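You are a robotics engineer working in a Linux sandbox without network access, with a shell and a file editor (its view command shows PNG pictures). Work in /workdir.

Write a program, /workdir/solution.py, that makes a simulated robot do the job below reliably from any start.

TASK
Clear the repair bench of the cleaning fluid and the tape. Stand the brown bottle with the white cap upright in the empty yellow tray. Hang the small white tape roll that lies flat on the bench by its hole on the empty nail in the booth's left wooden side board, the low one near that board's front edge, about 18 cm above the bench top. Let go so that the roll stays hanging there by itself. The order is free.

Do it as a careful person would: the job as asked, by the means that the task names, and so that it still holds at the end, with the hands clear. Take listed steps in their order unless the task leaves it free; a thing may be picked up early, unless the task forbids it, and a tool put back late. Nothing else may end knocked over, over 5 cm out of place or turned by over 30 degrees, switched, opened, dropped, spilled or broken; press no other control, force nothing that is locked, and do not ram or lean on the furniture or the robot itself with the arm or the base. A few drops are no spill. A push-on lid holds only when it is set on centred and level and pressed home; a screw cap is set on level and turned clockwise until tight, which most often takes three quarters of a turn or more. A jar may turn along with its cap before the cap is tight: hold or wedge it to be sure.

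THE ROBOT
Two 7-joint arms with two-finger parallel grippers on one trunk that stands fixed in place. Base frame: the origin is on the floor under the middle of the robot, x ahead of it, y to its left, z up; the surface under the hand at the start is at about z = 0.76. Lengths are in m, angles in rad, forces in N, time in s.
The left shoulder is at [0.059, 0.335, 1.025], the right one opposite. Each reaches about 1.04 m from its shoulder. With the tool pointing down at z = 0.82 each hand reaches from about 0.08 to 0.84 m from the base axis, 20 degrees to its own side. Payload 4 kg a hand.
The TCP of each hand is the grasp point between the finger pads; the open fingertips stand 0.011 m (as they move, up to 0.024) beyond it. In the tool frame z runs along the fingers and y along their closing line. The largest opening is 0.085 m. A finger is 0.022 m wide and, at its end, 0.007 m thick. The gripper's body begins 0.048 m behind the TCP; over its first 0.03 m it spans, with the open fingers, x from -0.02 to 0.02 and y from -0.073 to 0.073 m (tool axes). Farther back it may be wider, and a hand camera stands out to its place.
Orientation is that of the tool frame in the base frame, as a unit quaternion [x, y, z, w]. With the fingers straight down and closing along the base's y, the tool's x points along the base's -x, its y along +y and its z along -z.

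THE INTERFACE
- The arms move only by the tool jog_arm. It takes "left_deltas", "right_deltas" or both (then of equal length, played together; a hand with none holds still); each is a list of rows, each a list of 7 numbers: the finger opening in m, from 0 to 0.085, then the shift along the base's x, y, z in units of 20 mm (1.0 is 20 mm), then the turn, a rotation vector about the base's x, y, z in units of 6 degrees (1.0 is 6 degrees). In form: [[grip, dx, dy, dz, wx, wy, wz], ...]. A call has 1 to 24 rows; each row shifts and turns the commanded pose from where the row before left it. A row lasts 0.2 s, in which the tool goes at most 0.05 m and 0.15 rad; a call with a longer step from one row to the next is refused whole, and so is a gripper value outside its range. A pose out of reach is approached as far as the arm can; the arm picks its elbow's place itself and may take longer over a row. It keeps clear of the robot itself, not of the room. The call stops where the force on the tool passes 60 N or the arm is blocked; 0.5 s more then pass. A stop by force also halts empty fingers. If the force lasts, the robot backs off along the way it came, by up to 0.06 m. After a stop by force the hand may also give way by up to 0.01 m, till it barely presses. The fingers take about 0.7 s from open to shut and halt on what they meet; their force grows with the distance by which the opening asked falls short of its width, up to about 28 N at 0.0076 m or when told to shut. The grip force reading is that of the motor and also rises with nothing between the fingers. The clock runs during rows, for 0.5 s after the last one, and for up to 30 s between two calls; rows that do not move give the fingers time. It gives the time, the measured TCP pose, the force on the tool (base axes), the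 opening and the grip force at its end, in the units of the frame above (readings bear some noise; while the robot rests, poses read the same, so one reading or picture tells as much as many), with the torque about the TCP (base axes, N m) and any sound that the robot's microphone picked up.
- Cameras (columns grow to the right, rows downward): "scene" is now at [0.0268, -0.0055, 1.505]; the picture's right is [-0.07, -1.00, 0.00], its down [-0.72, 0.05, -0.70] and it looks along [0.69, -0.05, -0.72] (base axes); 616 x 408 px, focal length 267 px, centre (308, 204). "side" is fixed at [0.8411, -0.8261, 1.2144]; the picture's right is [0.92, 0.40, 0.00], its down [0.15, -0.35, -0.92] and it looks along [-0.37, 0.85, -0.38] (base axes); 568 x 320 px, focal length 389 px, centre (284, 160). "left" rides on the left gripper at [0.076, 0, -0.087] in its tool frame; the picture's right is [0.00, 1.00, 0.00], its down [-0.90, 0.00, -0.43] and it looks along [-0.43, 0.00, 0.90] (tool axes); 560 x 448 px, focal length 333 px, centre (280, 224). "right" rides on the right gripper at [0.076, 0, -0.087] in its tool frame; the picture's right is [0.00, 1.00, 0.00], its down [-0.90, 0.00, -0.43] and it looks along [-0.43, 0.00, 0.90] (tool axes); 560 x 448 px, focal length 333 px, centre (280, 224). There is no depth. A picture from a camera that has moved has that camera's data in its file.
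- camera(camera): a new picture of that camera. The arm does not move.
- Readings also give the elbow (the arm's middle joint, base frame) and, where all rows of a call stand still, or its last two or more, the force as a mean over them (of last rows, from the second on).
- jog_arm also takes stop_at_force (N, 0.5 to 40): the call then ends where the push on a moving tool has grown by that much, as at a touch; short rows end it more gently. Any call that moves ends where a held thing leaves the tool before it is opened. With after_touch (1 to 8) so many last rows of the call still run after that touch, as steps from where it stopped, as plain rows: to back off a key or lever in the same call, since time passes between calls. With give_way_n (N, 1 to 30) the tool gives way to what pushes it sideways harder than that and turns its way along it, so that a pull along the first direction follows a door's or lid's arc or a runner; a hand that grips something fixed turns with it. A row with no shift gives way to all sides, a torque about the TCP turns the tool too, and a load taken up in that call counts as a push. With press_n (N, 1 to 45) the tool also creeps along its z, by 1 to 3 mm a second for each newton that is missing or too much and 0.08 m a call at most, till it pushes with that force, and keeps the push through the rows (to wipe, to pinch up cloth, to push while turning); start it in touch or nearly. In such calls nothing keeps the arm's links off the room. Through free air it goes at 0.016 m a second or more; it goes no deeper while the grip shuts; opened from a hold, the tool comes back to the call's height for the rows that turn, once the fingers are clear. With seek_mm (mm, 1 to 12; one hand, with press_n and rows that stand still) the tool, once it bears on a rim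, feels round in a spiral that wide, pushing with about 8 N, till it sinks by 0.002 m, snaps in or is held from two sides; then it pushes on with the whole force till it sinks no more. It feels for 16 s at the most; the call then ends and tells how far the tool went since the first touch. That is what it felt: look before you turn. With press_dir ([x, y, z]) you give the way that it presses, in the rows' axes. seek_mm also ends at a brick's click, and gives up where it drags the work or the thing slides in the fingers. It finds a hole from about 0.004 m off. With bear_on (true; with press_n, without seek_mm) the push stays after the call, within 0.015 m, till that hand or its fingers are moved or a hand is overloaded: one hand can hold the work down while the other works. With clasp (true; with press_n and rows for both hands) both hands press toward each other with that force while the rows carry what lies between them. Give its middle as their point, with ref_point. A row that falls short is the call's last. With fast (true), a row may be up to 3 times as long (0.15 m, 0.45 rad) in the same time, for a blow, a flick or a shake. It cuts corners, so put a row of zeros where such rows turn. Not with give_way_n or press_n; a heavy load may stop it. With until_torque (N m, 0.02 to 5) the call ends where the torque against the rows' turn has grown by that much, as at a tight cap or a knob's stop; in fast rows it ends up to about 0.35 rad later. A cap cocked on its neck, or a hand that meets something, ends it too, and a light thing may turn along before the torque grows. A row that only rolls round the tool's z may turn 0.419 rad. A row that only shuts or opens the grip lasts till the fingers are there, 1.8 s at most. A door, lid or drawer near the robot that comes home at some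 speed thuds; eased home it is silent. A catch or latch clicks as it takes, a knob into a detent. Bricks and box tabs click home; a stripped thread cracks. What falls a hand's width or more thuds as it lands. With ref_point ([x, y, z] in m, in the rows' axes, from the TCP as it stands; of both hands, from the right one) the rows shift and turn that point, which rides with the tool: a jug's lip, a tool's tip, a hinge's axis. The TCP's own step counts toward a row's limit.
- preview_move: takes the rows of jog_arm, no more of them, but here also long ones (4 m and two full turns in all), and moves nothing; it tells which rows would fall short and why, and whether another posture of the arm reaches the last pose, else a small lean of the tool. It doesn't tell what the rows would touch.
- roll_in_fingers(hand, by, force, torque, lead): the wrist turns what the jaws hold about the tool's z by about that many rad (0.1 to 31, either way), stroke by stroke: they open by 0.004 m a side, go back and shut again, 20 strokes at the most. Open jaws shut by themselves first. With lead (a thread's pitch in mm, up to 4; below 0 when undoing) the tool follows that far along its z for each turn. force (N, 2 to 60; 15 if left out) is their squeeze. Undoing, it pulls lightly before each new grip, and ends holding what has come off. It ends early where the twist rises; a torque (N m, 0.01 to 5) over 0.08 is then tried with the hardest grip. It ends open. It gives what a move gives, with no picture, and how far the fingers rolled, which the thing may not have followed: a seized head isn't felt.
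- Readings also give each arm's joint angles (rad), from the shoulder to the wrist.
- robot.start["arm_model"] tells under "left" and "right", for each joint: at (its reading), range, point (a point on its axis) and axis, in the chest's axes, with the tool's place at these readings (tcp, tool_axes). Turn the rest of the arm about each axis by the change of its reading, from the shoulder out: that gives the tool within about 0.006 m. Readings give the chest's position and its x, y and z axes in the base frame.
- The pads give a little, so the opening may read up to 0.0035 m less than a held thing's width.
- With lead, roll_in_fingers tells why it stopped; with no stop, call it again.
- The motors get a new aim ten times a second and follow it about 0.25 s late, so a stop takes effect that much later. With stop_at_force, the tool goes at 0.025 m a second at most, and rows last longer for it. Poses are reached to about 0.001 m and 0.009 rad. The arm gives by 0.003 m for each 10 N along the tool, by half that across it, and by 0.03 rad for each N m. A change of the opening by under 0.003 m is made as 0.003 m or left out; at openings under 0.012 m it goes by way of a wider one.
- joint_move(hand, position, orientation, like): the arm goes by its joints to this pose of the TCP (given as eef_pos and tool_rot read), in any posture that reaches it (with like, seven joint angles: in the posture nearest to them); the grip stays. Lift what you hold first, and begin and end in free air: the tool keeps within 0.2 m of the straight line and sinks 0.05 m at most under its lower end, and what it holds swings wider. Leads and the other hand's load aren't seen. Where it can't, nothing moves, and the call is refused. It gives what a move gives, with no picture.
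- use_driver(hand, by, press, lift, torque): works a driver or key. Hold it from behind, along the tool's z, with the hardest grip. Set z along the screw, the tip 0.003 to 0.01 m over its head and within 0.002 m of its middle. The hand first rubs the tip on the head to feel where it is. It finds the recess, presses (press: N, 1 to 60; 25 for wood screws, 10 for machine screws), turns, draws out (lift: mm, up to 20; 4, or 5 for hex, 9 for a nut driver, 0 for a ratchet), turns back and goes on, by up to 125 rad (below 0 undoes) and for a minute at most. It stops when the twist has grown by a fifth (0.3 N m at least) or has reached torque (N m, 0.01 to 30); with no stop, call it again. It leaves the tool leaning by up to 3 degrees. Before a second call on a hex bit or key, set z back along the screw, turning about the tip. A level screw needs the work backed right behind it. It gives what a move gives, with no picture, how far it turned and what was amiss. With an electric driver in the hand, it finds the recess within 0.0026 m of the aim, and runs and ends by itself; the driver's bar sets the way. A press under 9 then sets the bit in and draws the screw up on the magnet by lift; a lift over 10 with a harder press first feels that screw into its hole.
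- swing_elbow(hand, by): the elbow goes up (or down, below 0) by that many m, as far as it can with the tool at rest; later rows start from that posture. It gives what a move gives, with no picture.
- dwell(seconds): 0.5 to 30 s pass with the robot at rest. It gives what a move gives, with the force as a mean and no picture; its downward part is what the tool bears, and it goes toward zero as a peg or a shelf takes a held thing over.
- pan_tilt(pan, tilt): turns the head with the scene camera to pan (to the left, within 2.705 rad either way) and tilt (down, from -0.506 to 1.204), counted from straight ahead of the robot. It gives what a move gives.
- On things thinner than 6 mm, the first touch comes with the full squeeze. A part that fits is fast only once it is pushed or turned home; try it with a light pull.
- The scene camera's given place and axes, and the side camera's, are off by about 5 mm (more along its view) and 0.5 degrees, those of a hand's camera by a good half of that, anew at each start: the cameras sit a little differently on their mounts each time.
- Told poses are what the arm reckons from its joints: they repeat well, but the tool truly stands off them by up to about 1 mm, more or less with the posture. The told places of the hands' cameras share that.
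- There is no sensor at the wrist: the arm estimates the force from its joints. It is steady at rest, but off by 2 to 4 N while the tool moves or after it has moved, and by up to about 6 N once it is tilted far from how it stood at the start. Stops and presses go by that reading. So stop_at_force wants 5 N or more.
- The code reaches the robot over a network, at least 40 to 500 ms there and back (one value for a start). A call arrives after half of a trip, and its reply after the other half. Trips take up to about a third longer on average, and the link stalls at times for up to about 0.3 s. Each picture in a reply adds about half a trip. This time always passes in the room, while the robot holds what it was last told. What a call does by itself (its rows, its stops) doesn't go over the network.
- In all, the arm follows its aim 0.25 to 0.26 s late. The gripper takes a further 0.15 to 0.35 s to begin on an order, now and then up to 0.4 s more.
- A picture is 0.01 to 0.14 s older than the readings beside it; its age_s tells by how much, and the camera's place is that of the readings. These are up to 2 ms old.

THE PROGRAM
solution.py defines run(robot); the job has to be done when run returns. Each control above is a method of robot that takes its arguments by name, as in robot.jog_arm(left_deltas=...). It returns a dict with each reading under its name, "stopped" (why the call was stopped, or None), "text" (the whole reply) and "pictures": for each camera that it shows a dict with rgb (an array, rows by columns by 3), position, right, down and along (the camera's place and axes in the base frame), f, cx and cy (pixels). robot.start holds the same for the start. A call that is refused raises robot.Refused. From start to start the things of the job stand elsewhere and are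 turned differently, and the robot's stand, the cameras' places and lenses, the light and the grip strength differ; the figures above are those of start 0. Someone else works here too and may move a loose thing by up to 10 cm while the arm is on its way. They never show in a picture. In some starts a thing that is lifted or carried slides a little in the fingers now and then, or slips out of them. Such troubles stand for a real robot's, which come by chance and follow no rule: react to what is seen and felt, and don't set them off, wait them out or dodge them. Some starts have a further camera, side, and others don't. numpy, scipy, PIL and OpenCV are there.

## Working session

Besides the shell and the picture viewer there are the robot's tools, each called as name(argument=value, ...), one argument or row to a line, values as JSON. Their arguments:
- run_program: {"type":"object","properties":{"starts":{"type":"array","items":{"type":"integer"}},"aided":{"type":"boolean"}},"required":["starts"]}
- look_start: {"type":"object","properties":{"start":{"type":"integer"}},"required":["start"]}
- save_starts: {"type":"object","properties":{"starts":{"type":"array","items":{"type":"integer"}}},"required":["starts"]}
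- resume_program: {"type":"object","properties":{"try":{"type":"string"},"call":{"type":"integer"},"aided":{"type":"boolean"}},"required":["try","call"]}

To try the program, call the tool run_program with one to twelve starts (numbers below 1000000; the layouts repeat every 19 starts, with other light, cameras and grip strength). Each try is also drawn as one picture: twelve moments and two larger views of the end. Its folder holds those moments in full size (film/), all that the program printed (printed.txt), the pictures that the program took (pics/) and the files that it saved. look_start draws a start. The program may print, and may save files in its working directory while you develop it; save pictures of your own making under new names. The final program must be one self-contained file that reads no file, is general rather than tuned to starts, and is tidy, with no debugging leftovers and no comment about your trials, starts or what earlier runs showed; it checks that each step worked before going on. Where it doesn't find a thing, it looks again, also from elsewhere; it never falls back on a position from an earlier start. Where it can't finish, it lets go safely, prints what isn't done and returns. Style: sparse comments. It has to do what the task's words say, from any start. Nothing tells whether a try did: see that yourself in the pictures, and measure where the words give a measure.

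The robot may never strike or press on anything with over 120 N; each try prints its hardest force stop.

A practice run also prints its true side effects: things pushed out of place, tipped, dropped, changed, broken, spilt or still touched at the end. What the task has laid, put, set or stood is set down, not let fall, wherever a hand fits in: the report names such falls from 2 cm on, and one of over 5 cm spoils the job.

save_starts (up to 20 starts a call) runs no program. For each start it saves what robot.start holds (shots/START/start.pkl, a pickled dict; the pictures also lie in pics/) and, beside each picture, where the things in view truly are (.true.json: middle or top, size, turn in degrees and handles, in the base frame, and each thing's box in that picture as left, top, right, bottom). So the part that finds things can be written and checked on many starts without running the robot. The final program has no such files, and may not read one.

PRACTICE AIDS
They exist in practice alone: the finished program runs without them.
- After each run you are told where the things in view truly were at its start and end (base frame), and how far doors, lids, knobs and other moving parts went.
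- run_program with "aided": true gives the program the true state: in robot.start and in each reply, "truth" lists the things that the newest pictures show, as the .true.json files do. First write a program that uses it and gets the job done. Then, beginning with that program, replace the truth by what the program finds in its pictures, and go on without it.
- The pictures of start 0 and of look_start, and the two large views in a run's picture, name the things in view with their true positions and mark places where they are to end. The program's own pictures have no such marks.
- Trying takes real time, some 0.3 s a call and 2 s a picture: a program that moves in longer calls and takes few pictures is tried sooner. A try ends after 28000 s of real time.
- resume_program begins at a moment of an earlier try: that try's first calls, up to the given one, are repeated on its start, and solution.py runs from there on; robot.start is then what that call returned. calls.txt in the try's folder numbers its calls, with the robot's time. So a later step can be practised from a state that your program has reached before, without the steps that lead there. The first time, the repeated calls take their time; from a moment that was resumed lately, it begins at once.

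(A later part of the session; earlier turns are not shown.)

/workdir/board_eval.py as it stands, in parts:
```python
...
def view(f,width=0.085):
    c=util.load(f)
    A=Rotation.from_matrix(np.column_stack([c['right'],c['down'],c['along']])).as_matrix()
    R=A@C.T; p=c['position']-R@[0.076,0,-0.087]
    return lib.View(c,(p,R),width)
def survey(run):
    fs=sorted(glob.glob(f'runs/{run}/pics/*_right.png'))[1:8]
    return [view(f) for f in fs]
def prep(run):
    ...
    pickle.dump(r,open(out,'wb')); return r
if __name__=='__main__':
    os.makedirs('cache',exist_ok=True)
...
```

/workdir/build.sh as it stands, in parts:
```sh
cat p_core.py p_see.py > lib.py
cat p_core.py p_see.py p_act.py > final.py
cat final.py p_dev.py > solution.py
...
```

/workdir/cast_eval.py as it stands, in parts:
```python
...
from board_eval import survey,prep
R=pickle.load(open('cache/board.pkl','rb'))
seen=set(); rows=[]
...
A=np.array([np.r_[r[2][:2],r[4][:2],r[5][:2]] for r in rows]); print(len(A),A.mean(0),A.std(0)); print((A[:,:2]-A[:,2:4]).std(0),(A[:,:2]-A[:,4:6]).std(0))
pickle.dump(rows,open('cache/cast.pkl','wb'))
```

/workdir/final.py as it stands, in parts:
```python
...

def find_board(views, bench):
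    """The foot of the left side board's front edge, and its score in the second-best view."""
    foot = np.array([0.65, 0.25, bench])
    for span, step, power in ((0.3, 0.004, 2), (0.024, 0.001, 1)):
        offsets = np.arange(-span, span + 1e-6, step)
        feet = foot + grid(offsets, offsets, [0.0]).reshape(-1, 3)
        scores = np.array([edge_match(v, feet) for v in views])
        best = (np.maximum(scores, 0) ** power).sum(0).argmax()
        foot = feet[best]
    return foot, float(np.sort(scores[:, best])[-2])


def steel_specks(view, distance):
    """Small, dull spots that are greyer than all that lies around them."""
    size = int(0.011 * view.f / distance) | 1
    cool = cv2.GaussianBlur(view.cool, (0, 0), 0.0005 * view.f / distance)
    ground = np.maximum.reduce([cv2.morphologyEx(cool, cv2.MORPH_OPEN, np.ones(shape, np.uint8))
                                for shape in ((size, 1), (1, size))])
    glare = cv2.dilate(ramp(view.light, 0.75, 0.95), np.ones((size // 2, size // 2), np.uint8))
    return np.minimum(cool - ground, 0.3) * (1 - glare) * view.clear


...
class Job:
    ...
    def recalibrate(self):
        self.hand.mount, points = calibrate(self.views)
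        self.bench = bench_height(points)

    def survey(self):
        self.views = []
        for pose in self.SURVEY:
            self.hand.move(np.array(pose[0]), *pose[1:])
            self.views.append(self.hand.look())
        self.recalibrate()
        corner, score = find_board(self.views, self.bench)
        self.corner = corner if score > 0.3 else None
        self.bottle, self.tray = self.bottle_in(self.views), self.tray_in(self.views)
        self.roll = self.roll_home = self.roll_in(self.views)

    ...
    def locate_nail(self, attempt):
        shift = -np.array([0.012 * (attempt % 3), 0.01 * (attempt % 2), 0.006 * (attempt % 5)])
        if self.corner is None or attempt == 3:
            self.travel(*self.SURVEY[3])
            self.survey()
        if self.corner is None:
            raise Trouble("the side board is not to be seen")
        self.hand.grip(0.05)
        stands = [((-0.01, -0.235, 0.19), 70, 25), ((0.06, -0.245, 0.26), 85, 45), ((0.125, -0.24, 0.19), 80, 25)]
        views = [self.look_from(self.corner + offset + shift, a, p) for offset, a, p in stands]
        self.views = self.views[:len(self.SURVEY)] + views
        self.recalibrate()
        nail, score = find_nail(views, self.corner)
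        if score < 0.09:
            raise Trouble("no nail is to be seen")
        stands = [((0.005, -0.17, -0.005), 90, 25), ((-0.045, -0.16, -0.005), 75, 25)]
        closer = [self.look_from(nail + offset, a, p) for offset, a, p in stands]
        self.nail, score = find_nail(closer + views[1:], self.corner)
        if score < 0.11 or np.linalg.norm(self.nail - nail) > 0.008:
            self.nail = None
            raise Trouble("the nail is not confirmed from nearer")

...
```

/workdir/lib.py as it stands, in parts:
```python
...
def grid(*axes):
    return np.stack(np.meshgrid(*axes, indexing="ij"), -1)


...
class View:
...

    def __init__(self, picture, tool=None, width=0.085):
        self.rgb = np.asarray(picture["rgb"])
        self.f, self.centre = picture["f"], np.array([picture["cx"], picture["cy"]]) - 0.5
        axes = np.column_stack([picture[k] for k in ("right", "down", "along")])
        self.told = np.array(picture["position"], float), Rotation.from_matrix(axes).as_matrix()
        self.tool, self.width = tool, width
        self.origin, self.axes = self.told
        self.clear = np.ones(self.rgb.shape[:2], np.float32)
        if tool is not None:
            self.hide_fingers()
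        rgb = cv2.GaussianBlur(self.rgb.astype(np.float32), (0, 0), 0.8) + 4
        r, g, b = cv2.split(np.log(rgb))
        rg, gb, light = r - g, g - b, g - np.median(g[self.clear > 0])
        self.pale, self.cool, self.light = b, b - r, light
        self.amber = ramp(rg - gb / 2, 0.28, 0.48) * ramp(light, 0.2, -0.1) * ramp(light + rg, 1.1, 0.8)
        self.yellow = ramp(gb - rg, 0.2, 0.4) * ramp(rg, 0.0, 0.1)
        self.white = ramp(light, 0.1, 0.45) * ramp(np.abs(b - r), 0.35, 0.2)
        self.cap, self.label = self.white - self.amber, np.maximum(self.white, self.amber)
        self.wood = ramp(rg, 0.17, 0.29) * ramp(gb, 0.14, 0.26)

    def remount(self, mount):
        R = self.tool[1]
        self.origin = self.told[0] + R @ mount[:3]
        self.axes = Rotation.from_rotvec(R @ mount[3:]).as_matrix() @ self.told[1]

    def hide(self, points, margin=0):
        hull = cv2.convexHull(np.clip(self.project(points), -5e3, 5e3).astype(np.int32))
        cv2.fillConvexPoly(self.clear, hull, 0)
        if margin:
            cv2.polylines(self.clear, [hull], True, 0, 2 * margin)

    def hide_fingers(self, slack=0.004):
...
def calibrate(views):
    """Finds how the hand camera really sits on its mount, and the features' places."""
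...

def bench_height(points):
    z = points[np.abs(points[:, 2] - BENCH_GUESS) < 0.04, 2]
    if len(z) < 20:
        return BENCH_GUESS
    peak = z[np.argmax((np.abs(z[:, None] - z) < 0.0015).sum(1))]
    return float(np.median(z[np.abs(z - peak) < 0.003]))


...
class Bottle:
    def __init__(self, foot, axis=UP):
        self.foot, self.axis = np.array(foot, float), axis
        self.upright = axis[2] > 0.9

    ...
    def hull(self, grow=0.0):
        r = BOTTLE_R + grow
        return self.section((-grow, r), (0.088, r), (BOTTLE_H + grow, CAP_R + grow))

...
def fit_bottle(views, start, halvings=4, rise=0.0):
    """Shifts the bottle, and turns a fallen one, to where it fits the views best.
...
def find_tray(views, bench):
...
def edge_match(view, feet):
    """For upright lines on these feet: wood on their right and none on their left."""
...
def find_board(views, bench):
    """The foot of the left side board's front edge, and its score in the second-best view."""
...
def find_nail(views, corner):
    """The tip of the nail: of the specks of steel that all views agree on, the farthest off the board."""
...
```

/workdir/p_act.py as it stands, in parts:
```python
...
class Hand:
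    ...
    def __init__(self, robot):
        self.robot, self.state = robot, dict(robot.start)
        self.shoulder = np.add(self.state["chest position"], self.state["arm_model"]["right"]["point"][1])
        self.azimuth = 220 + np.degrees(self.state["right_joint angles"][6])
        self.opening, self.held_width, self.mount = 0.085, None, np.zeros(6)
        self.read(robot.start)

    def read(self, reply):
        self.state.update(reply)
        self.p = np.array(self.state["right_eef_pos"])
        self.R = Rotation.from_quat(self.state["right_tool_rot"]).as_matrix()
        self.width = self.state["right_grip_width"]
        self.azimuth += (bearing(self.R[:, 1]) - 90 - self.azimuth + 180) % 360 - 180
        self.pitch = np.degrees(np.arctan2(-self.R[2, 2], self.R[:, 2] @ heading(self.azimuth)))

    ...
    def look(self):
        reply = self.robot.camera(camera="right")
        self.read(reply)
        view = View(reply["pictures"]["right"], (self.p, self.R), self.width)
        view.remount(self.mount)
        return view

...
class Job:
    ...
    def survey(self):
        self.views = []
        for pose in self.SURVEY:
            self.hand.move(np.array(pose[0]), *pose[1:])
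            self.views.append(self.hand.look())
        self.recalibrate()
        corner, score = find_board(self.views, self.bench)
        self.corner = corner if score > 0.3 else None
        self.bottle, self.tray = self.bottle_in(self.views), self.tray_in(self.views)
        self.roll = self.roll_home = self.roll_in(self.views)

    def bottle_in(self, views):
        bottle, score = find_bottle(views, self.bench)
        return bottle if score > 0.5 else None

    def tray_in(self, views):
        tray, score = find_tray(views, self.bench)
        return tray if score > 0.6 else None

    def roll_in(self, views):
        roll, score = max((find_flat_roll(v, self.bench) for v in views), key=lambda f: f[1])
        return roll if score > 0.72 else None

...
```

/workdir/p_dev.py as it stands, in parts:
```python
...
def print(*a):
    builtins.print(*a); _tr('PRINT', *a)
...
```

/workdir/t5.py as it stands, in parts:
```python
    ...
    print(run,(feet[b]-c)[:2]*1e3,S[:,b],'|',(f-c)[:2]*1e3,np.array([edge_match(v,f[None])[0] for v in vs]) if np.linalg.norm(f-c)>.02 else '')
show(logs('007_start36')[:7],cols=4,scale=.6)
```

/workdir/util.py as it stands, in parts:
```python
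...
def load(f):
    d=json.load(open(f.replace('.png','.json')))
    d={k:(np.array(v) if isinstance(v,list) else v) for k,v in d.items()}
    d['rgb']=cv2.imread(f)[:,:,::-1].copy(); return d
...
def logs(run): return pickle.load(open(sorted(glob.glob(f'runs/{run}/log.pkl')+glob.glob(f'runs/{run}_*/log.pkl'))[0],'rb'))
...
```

```bash
cd /workdir && cat build.sh && grep -n "View(" p_*.py && python3 - <<'EOF'
import re
def sub(path,old,new):
    s=open(path).read(); assert s.count(old)==1,(path,old,s.count(old)); open(path,'w').write(s.replace(old,new))
import glob
def where(t): return [p for p in ('p_core.py','p_see.py','p_act.py') if t in open(p).read()][0]
old='''        rgb = cv2.GaussianBlur(self.rgb.astype(np.float32), (0, 0), 0.8) + 4
        r, g, b = cv2.split(np.log(rgb))
'''
new='''        self.logs = np.log(cv2.GaussianBlur(self.rgb.astype(np.float32), (0, 0), 0.8) + 4)
        self.balance(cast)

    def balance(self, cast):
        """Works out the colour maps with the camera's colour cast taken off."""
        r, g, b = cv2.split(self.logs - np.float32(cast))
'''
sub(where(old),old,new)
old='def __init__(self, picture, tool=None, width=0.085):'
sub(where(old),old,'def __init__(self, picture, tool, width, cast=0.0):')
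old='''        if tool is not None:
            self.hide_fingers()
'''
sub(where(old),old,'        self.hide_fingers()\n')
old='def bench_height(points):'
sub(where(old),old,'''def colour_cast(views):
    """The tint of what is bright and nearly grey."""
    whites = np.vstack([v.logs[(v.light > 0.5) & (v.rgb.max(2) < 245) & (np.abs(v.cool) < 0.35)] for v in views])
    return np.median(whites - whites[:, 1:2], 0) if len(whites) > 200 else 0.0


'''+old)
old='self.opening, self.held_width, self.mount = 0.085, None, np.zeros(6)'
sub('p_act.py',old,'self.opening, self.held_width, self.mount, self.cast = 0.085, None, np.zeros(6), 0.0')
sub('p_act.py','(self.p, self.R), self.width)\n','(self.p, self.R), self.width, self.cast)\n')
old='''        corner, score = find_board(self.views, self.bench)
        self.corner = corner if score > 0.3 else None
        self.bottle, self.tray = self.bottle_in(self.views), self.tray_in(self.views)
        self.roll = self.roll_home = self.roll_in(self.views)
'''
new='''        self.hand.cast = colour_cast(self.views)
        for view in self.views:
            view.balance(self.hand.cast)
        self.bottle, self.tray = self.bottle_in(self.views), self.tray_in(self.views)
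        self.roll = self.roll_home = self.roll_in(self.views)
        if self.bottle is not None:  # its brown side would pass for an edge of wood
            for view in self.views:
                view.hide(self.bottle.hull(0.006))
        corner, score = find_board(self.views, self.bench)
        self.corner = corner if score > 0.3 else None
'''
sub('p_act.py',old,new)
EOF
sh build.sh; cp keep/v016.py solution.py
cat > all_eval.py <<'EOF'
import sys,glob,pickle,numpy as np,cv2
from multiprocessing import Pool
import lib
from lib import *
import board_eval as B
def one(a):
    run,gain=a
    r=B.prep(run); vs=B.survey(run)
    if gain is not None:
        for v in vs:
            v.rgb=np.clip(v.rgb*np.exp(gain),0,255).astype(np.uint8)
            v.logs=np.log(cv2.GaussianBlur(v.rgb.astype(np.float32),(0,0),0.8)+4); v.balance(0.0)
    for v in vs: v.remount(r['mount'])
    res=[]
    for wb in (0,1):
        for v in vs: v.hide_fingers()
        if wb:
            c=colour_cast(vs)
            for v in vs: v.balance(c)
        bo,bs=fit_bottle(vs,Bottle(r['foot']),1)
        t,ts=find_tray(vs,r['bench'])
        for v in vs: v.hide(bo.hull(0.006))
        o=np.arange(-0.3,0.3+1e-6,0.004); feet=np.array([0.65,0.25,r['bench']])+grid(o,o,[0.0]).reshape(-1,3)
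        sc=np.array([edge_match(v,feet) for v in vs]); tot=(np.maximum(sc,0)**2).sum(0); k=tot.argmax()
        far=np.linalg.norm(feet-feet[k],axis=1)>0.12
        res.append([bs,ts,*feet[k,:2],tot[k],tot[far].max()])
    return run,gain,res
if __name__=='__main__':
    rows=pickle.load(open('cache/cast.pkl','rb'))
    runs=[r[1] for r in rows[:8]+rows[-5:]]+['015_start85','016_start123','006_start28']
    jobs=[(r,None) for r in runs]+[(r,np.array([-0.04,0,0.04])) for r in runs[:4]]+[(r,np.array([0.05,0,-0.05])) for r in runs[10:13]]
    np.set_printoptions(precision=2,suppress=True,floatmode='fixed')
    with Pool(2) as P:
        for run,g,res in P.imap(one,jobs): print(run.ljust(13),'    ' if g is None else '%.2f'%g[0],*np.array(res),flush=True)
EOF
export OMP_NUM_THREADS=1 OPENBLAS_NUM_THREADS=1; time timeout 570 python3 all_eval.py
```

```text
cat p_core.py p_see.py > lib.py
cat p_core.py p_see.py p_act.py > final.py
cat final.py p_dev.py > solution.py
python3 -c "import solution"
p_act.py:99:        view = View(reply["pictures"]["right"], (self.p, self.R), self.width)
016_start131       [ 0.64  0.87  0.95 -0.05  0.27  0.24] [0.73 0.87 0.57 0.23 1.30 0.67]
010_start117       [0.66 0.88 0.62 0.25 0.59 0.15] [0.70 0.85 0.62 0.26 1.50 0.51]
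007_start32        [0.71 0.87 0.62 0.25 0.84 0.30] [0.76 0.87 0.62 0.25 1.73 0.57]
009_start102       [0.74 0.86 0.62 0.20 1.41 0.51] [0.77 0.84 0.62 0.20 2.01 0.68]
015_start72        [0.72 0.87 0.62 0.25 1.43 0.56] [0.72 0.87 0.62 0.25 1.55 0.59]
013_start61        [0.75 0.88 0.62 0.31 1.14 0.47] [0.79 0.86 0.62 0.29 1.27 0.54]
014_start67        [0.73 0.86 0.61 0.28 0.97 0.51] [0.74 0.86 0.61 0.28 1.01 0.56]
008_start39        [0.72 0.87 0.62 0.25 1.35 0.43] [0.73 0.86 0.62 0.25 1.40 0.47]
012_start51        [0.77 0.84 0.61 0.22 1.63 1.02] [0.76 0.84 0.62 0.25 1.57 0.61]
008_start42        [0.81 0.85 0.62 0.31 1.39 0.48] [0.79 0.86 0.62 0.30 1.28 0.53]
006_start25        [0.73 0.87 0.62 0.26 1.80 0.51] [0.72 0.87 0.62 0.26 1.65 0.53]
006_start26        [0.80 0.85 0.62 0.21 2.26 0.82] [0.78 0.85 0.62 0.21 2.12 0.72]
016_start122       [0.73 0.86 0.57 0.25 1.65 0.67] [0.73 0.86 0.57 0.24 1.59 0.65]
015_start85        [0.75 0.86 0.52 0.25 1.93 1.12] [0.77 0.84 0.52 0.25 1.61 1.11]
016_start123       [0.73 0.85 0.52 0.26 1.17 0.58] [0.74 0.85 0.52 0.25 1.59 0.67]
006_start28        [0.71 0.87 0.52 0.25 1.29 0.62] [0.74 0.85 0.52 0.25 1.49 0.79]
016_start131  -0.04 [ 0.59  0.80  0.95 -0.05  0.19  0.03] [0.73 0.86 0.57 0.23 1.20 0.61]
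010_start117  -0.04 [0.63 0.82 0.62 0.23 0.16 0.05] [0.69 0.83 0.62 0.25 1.13 0.32]
007_start32   -0.04 [0.67 0.87 0.62 0.26 0.30 0.08] [0.75 0.87 0.62 0.25 1.71 0.57]
009_start102  -0.04 [0.71 0.86 0.62 0.21 0.51 0.18] [0.76 0.84 0.62 0.20 1.97 0.67]
006_start25   0.05 [0.71 0.88 0.62 0.26 1.99 0.57] [0.72 0.88 0.62 0.26 1.77 0.56]
006_start26   0.05 [0.76 0.86 0.62 0.21 2.22 0.80] [0.77 0.86 0.62 0.21 2.25 0.72]
016_start122  0.05 [0.64 0.86 0.57 0.25 1.79 0.59] [0.72 0.87 0.57 0.24 1.59 0.66]
real	1m6.764s
user	1m56.329s
sys	0m12.307s
```

```bash
cd /workdir && cat > nail_eval.py <<'EOF'
import sys,glob,json,pickle,numpy as np,cv2
from multiprocessing import Pool
import lib
from lib import *
import board_eval as B
def refit(views,foot,span=0.024):
    o=np.arange(-span,span+1e-6,0.001); feet=foot+grid(o,o,[0.0]).reshape(-1,3)
    sc=np.array([edge_match(v,feet) for v in views]); return feet[np.maximum(sc,0).sum(0).argmax()]
def one(o):
    run=o['run']; r=o['r']; vs=B.survey(run)
    for v in vs: v.remount(r['mount'])
    c=colour_cast(vs)
    for v in vs: v.balance(c); v.hide(Bottle(r['foot']).hull(0.006))
    corner,s=find_board(vs,r['bench'])
    tru=np.array([round((corner[0]-0.019)/0.05)*0.05+0.019,round(corner[1]/0.05)*0.05+0.003,r['bench']])
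    fs=sorted(glob.glob(f'runs/{run}/pics/*_right.png'))[8:]
    P=np.array([json.load(open(f[:-3]+'json'))['position'] for f in fs])
    k=[i for i in range(len(fs)-4) if np.linalg.norm(P[i]-tru-[-0.01,-0.235,0.19])<0.025 and np.linalg.norm(P[i+1]-tru-[0.06,-0.245,0.26])<0.025]
    if not k: return run,None
    nv=[B.view(f,0.05) for f in fs[k[0]:k[0]+5]]
    for v in nv: v.balance(c)
    m,pts=calibrate(vs+nv[:3])
    for v in nv: v.remount(m)
    c2=refit(nv[:3],corner); c3=refit(nv[:3]+vs,corner)
    n,ns=find_nail(nv[:3],tru); n2,ns2=find_nail(nv[3:]+nv[1:3],tru)
    return run,np.r_[(corner-tru)[:2],(c2-tru)[:2],(c3-tru)[:2],n-tru,n2-tru,ns/10,ns2/10]*1000
if __name__=='__main__':
    R=pickle.load(open('cache/board.pkl','rb'))
    R=[dict(run=o['run'],r=o['r']) for o in R if o['run'][:3] in('009','010','016') or o['run'] in ('007_start32','007_start36','015_start69','015_start85','014_start67','013_start61')]
    np.set_printoptions(precision=0,suppress=True,linewidth=200)
    A=[]
    with Pool(2) as P:
        for run,res in P.imap(one,R):
            print(run.ljust(13),res,flush=True)
            if res is not None: A.append(res)
    np.set_printoptions(precision=1); print(np.mean(A,0),np.std(A,0),np.min(A,0),np.max(A,0),sep='\n')
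EOF
export OMP_NUM_THREADS=1 OPENBLAS_NUM_THREADS=1; time timeout 575 python3 nail_eval.py
```

```text
007_start32   [  0.   3.   0.   1.   0.   1.  72. -29. 175.  72. -29. 174.  20.  21.]
007_start36   None
009_start100  [  0.   2.   2.  22.   1.   3.  73. -29. 176.  73. -28. 176.  21.  22.]
009_start101  [  0.   1.   0.   0.   0.   0.  72. -28. 178.  73. -29. 179.  20.  23.]
009_start102  [  0.  -1.   0.  -2.   0.  -1.  72. -31. 175.  72. -31. 176.  22.  24.]
009_start103  [ -4. -11.  -1.   0.  -2.   2.  71. -29. 177.  71. -29. 177.  20.  21.]
009_start104  [ -2.   1.  -1.   1.  -2.   2.  72. -29. 175.  72. -29. 176.  21.  23.]
009_start105  [  1.   1.   1.   1.   1.   1.  73. -30. 175.  73. -30. 176.  22.  22.]
009_start106  [  0.   0.   0.  -1.   0.  -1.  72. -32. 175.  72. -32. 175.  23.  25.]
009_start107  [  0.   0.   0.   0.   0.   0.  73. -29. 175.  72. -29. 175.  19.  22.]
009_start108  [  0.  -4.   0.  -1.   0.  -1.  72. -30. 173.  72. -29. 173.  21.  23.]
009_start109  [  0.  -7.   0.  -1.   1.  -2.  72. -30. 175.  73. -30. 175.  20.  22.]
010_start110  [  0.   0.   0.   1.   0.   1.  73. -29. 174.  73. -29. 174.  18.  19.]
010_start111  [  0.   0.   1.  -1.   0.  -1.  73. -30. 176.  73. -30. 176.  18.  21.]
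010_start112  [ -1.  -8.   0.  -2.   0.  -2.  73. -29. 176.  73. -30. 176.  21.  23.]
010_start113  [ -1.   2.  -2.   0.  -2.  -3.  71. -29. 175.  71. -28. 175.  20.  21.]
010_start114  [  1.   3.   1.  -2.   1.  -2.  73. -30. 175.  73. -30. 175.  22.  24.]
010_start115  [ -2.  -1.   0.  -1.  -1.   0.  72. -28. 176.  72. -27. 176.  19.  22.]
010_start116  [  1.   3.   2.  23.   0.   1.  73. -27. 173.  73. -28. 174.  21.  23.]
010_start117  [  2.  -1.   2.  -1.   2.  -1.  73. -29. 175.  73. -29. 175.  20.  22.]
010_start118  [ -1.   1.  -1.   1.  -1.   1.  72. -30. 175.  72. -29. 175.  21.  22.]
010_start119  [  0.   1.   1.  17.  -1.   0.  73. -30. 175.  73. -31. 176.  19.  22.]
010_start120  [ -3.  -2.  -1.  -1.  -2.   1.  71. -30. 176.  71. -30. 176.  20.  23.]
010_start121  [ -1.   1.  -1.   2.  -1.   2.  71. -26. 174.  71. -27. 175.  20.  21.]
013_start61   [  2.  -1.   1.  -1.   1.  -1.  73. -30. 174.  73. -30. 175.  20.  22.]
014_start67   [  0.   4.   1.   1.   0.   4.  73. -28. 175.  73. -28. 175.  21.  21.]
015_start69   [ -1.   1.  -1.  -3.  -1.  -3.  72. -30. 176.  72. -30. 176.  23.  23.]
015_start85   [  0.   1.   1.  -1.   1.  -1.  73. -30. 175.  73. -29. 175.  20.  22.]
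016_start122  [ -2.   0.  -1.  -2.  -2.   1.  72. -29. 176.  72. -29. 176.  22.  22.]
016_start123  [  0.  -4.   0.   0.   0.   0.  72. -29. 174.  72. -29. 175.  19.  22.]
016_start124  [ -1.   0.   0.  -4.  -1.  -2.  72. -30. 175.  72. -30. 176.  19.  22.]
016_start125  [ -1.  -4.   1.   0.   0.   0.  73. -29. 173.  73. -29. 174.  19.  23.]
016_start126  [  0.   4.  -1.   0.  -1.   0.  72. -29. 173.  72. -29. 174.  20.  21.]
016_start127  [ -3.  -2.  -2.   0.  -2.   1.  71. -30. 175.  71. -30. 175.  19.  20.]
016_start128  [  0.  -3.   0.   1.   0.   1.  73. -30. 175.  73. -29. 175.  19.  21.]
016_start129  [  1.   3.   0.   1.   0.   1.  73. -29. 175.  72. -29. 176.  20.  22.]
016_start130  [ -1.   3.  -1.   0.  -1.   2.  72. -28. 175.  72. -29. 176.  22.  23.]
016_start131  [  0.   0.   0.  -3.   0.  -1.  72. -30. 176.  72. -29. 176.  22.  25.]
016_start132  [ -1.  -1.   0.  -2.  -1.  -2.  72. -31. 176.  72. -29. 176.  22.  25.]
016_start133  [  2.  -1.   2.  -2.   2.  -2.  73. -30. 176.  74. -30. 176.  21.  24.]
[ -0.4  -0.4   0.1   1.1  -0.3  -0.   72.3 -29.4 175.2  72.3 -29.2 175.3  20.4  22.3]
[1.3 3.2 1.  5.9 1.1 1.6 0.7 1.  1.1 0.7 0.9 1.  1.3 1.2]
[ -4.  -11.   -2.   -4.   -2.   -3.   70.6 -31.8 172.8  70.5 -31.5 173.2  17.6  19.3]
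[  2.    4.    2.   23.    2.    4.   73.5 -26.4 178.3  73.6 -26.6 178.8  23.5  25.1]
real	2m46.075s
user	5m16.561s
sys	0m7.611s
```

```bash
cd /workdir && python3 - <<'EOF'
def sub(path,old,new):
    s=open(path).read(); assert s.count(old)==1,(path,old,s.count(old)); open(path,'w').write(s.replace(old,new))
s=open('p_see.py').read()
a=s.index('def find_board('); b=s.index('def steel_specks')
s=s[:a]+'''def fit_board(views, near, span=0.024, step=0.001, power=1):
    """The foot of the left side board's front edge, and its score in the second-best view."""
    offsets = np.arange(-span, span + 1e-6, step)
    feet = near + grid(offsets, offsets, [0.0]).reshape(-1, 3)
    scores = np.array([edge_match(v, feet) for v in views])
    best = (np.maximum(scores, 0) ** power).sum(0).argmax()
    return feet[best], float(np.sort(scores[:, best])[-2])


def find_board(views, bench):
    rough, _ = fit_board(views, np.array([0.65, 0.25, bench]), span=0.3, step=0.004, power=2)
    return fit_board(views, rough)


'''+s[b:]
open('p_see.py','w').write(s)
sub('p_act.py','if self.corner is None or attempt == 3:','if self.corner is None or attempt % 3 == 2:')
sub('p_act.py','''        self.recalibrate()
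        nail, score = find_nail(views, self.corner)
''','''        self.recalibrate()
        self.corner, _ = fit_board(self.views, self.corner)
        nail, score = find_nail(views, self.corner)
''')
sub('p_act.py','shift = -np.array([0.012 * (attempt % 3), 0.01 * (attempt % 2), 0.006 * (attempt % 5)])','shift = -np.array([0.012 * (attempt % 3), 0.01 * (attempt % 2), 0.006 * (attempt % 5)])')
EOF
sh build.sh && cp final.py solution.py && cp final.py keep/v017.py && awk 'length>120' solution.py | wc -l && diff keep/v016.py solution.py; python3 -m pyflakes solution.py 2>&1 | head
```

```text
0
53c53
<     def __init__(self, picture, tool=None, width=0.085):
---
>     def __init__(self, picture, tool, width, cast=0.0):
61,64c61,67
<         if tool is not None:
<             self.hide_fingers()
<         rgb = cv2.GaussianBlur(self.rgb.astype(np.float32), (0, 0), 0.8) + 4
<         r, g, b = cv2.split(np.log(rgb))
---
>         self.hide_fingers()
>         self.logs = np.log(cv2.GaussianBlur(self.rgb.astype(np.float32), (0, 0), 0.8) + 4)
>         self.balance(cast)
> 
>     def balance(self, cast):
>         """Works out the colour maps with the camera's colour cast taken off."""
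>         r, g, b = cv2.split(self.logs - np.float32(cast))
181a185,190
> def colour_cast(views):
>     """The tint of what is bright and nearly grey."""
>     whites = np.vstack([v.logs[(v.light > 0.5) & (v.rgb.max(2) < 245) & (np.abs(v.cool) < 0.35)] for v in views])
>     return np.median(whites - whites[:, 1:2], 0) if len(whites) > 200 else 0.0
> 
> 
414c423
< def find_board(views, bench):
---
> def fit_board(views, near, span=0.024, step=0.001, power=1):
416,423c425,434
<     foot = np.array([0.65, 0.25, bench])
<     for span, step, power in ((0.3, 0.004, 2), (0.024, 0.001, 1)):
<         offsets = np.arange(-span, span + 1e-6, step)
<         feet = foot + grid(offsets, offsets, [0.0]).reshape(-1, 3)
<         scores = np.array([edge_match(v, feet) for v in views])
<         best = (np.maximum(scores, 0) ** power).sum(0).argmax()
<         foot = feet[best]
<     return foot, float(np.sort(scores[:, best])[-2])
---
>     offsets = np.arange(-span, span + 1e-6, step)
>     feet = near + grid(offsets, offsets, [0.0]).reshape(-1, 3)
>     scores = np.array([edge_match(v, feet) for v in views])
>     best = (np.maximum(scores, 0) ** power).sum(0).argmax()
>     return feet[best], float(np.sort(scores[:, best])[-2])
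> 
> 
> def find_board(views, bench):
>     rough, _ = fit_board(views, np.array([0.65, 0.25, bench]), span=0.3, step=0.004, power=2)
>     return fit_board(views, rough)
471c482
<         self.opening, self.held_width, self.mount = 0.085, None, np.zeros(6)
---
>         self.opening, self.held_width, self.mount, self.cast = 0.085, None, np.zeros(6), 0.0
550c561
<         view = View(reply["pictures"]["right"], (self.p, self.R), self.width)
---
>         view = View(reply["pictures"]["right"], (self.p, self.R), self.width, self.cast)
685,686c696,698
<         corner, score = find_board(self.views, self.bench)
<         self.corner = corner if score > 0.3 else None
---
>         self.hand.cast = colour_cast(self.views)
>         for view in self.views:
>             view.balance(self.hand.cast)
688a701,705
>         if self.bottle is not None:  # its brown side would pass for an edge of wood
>             for view in self.views:
>                 view.hide(self.bottle.hull(0.006))
>         corner, score = find_board(self.views, self.bench)
>         self.corner = corner if score > 0.3 else None
923c940
<         if self.corner is None or attempt == 3:
---
>         if self.corner is None or attempt % 3 == 2:
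932a950
>         self.corner, _ = fit_board(self.views, self.corner)
python3.13: No module named pyflakes
```

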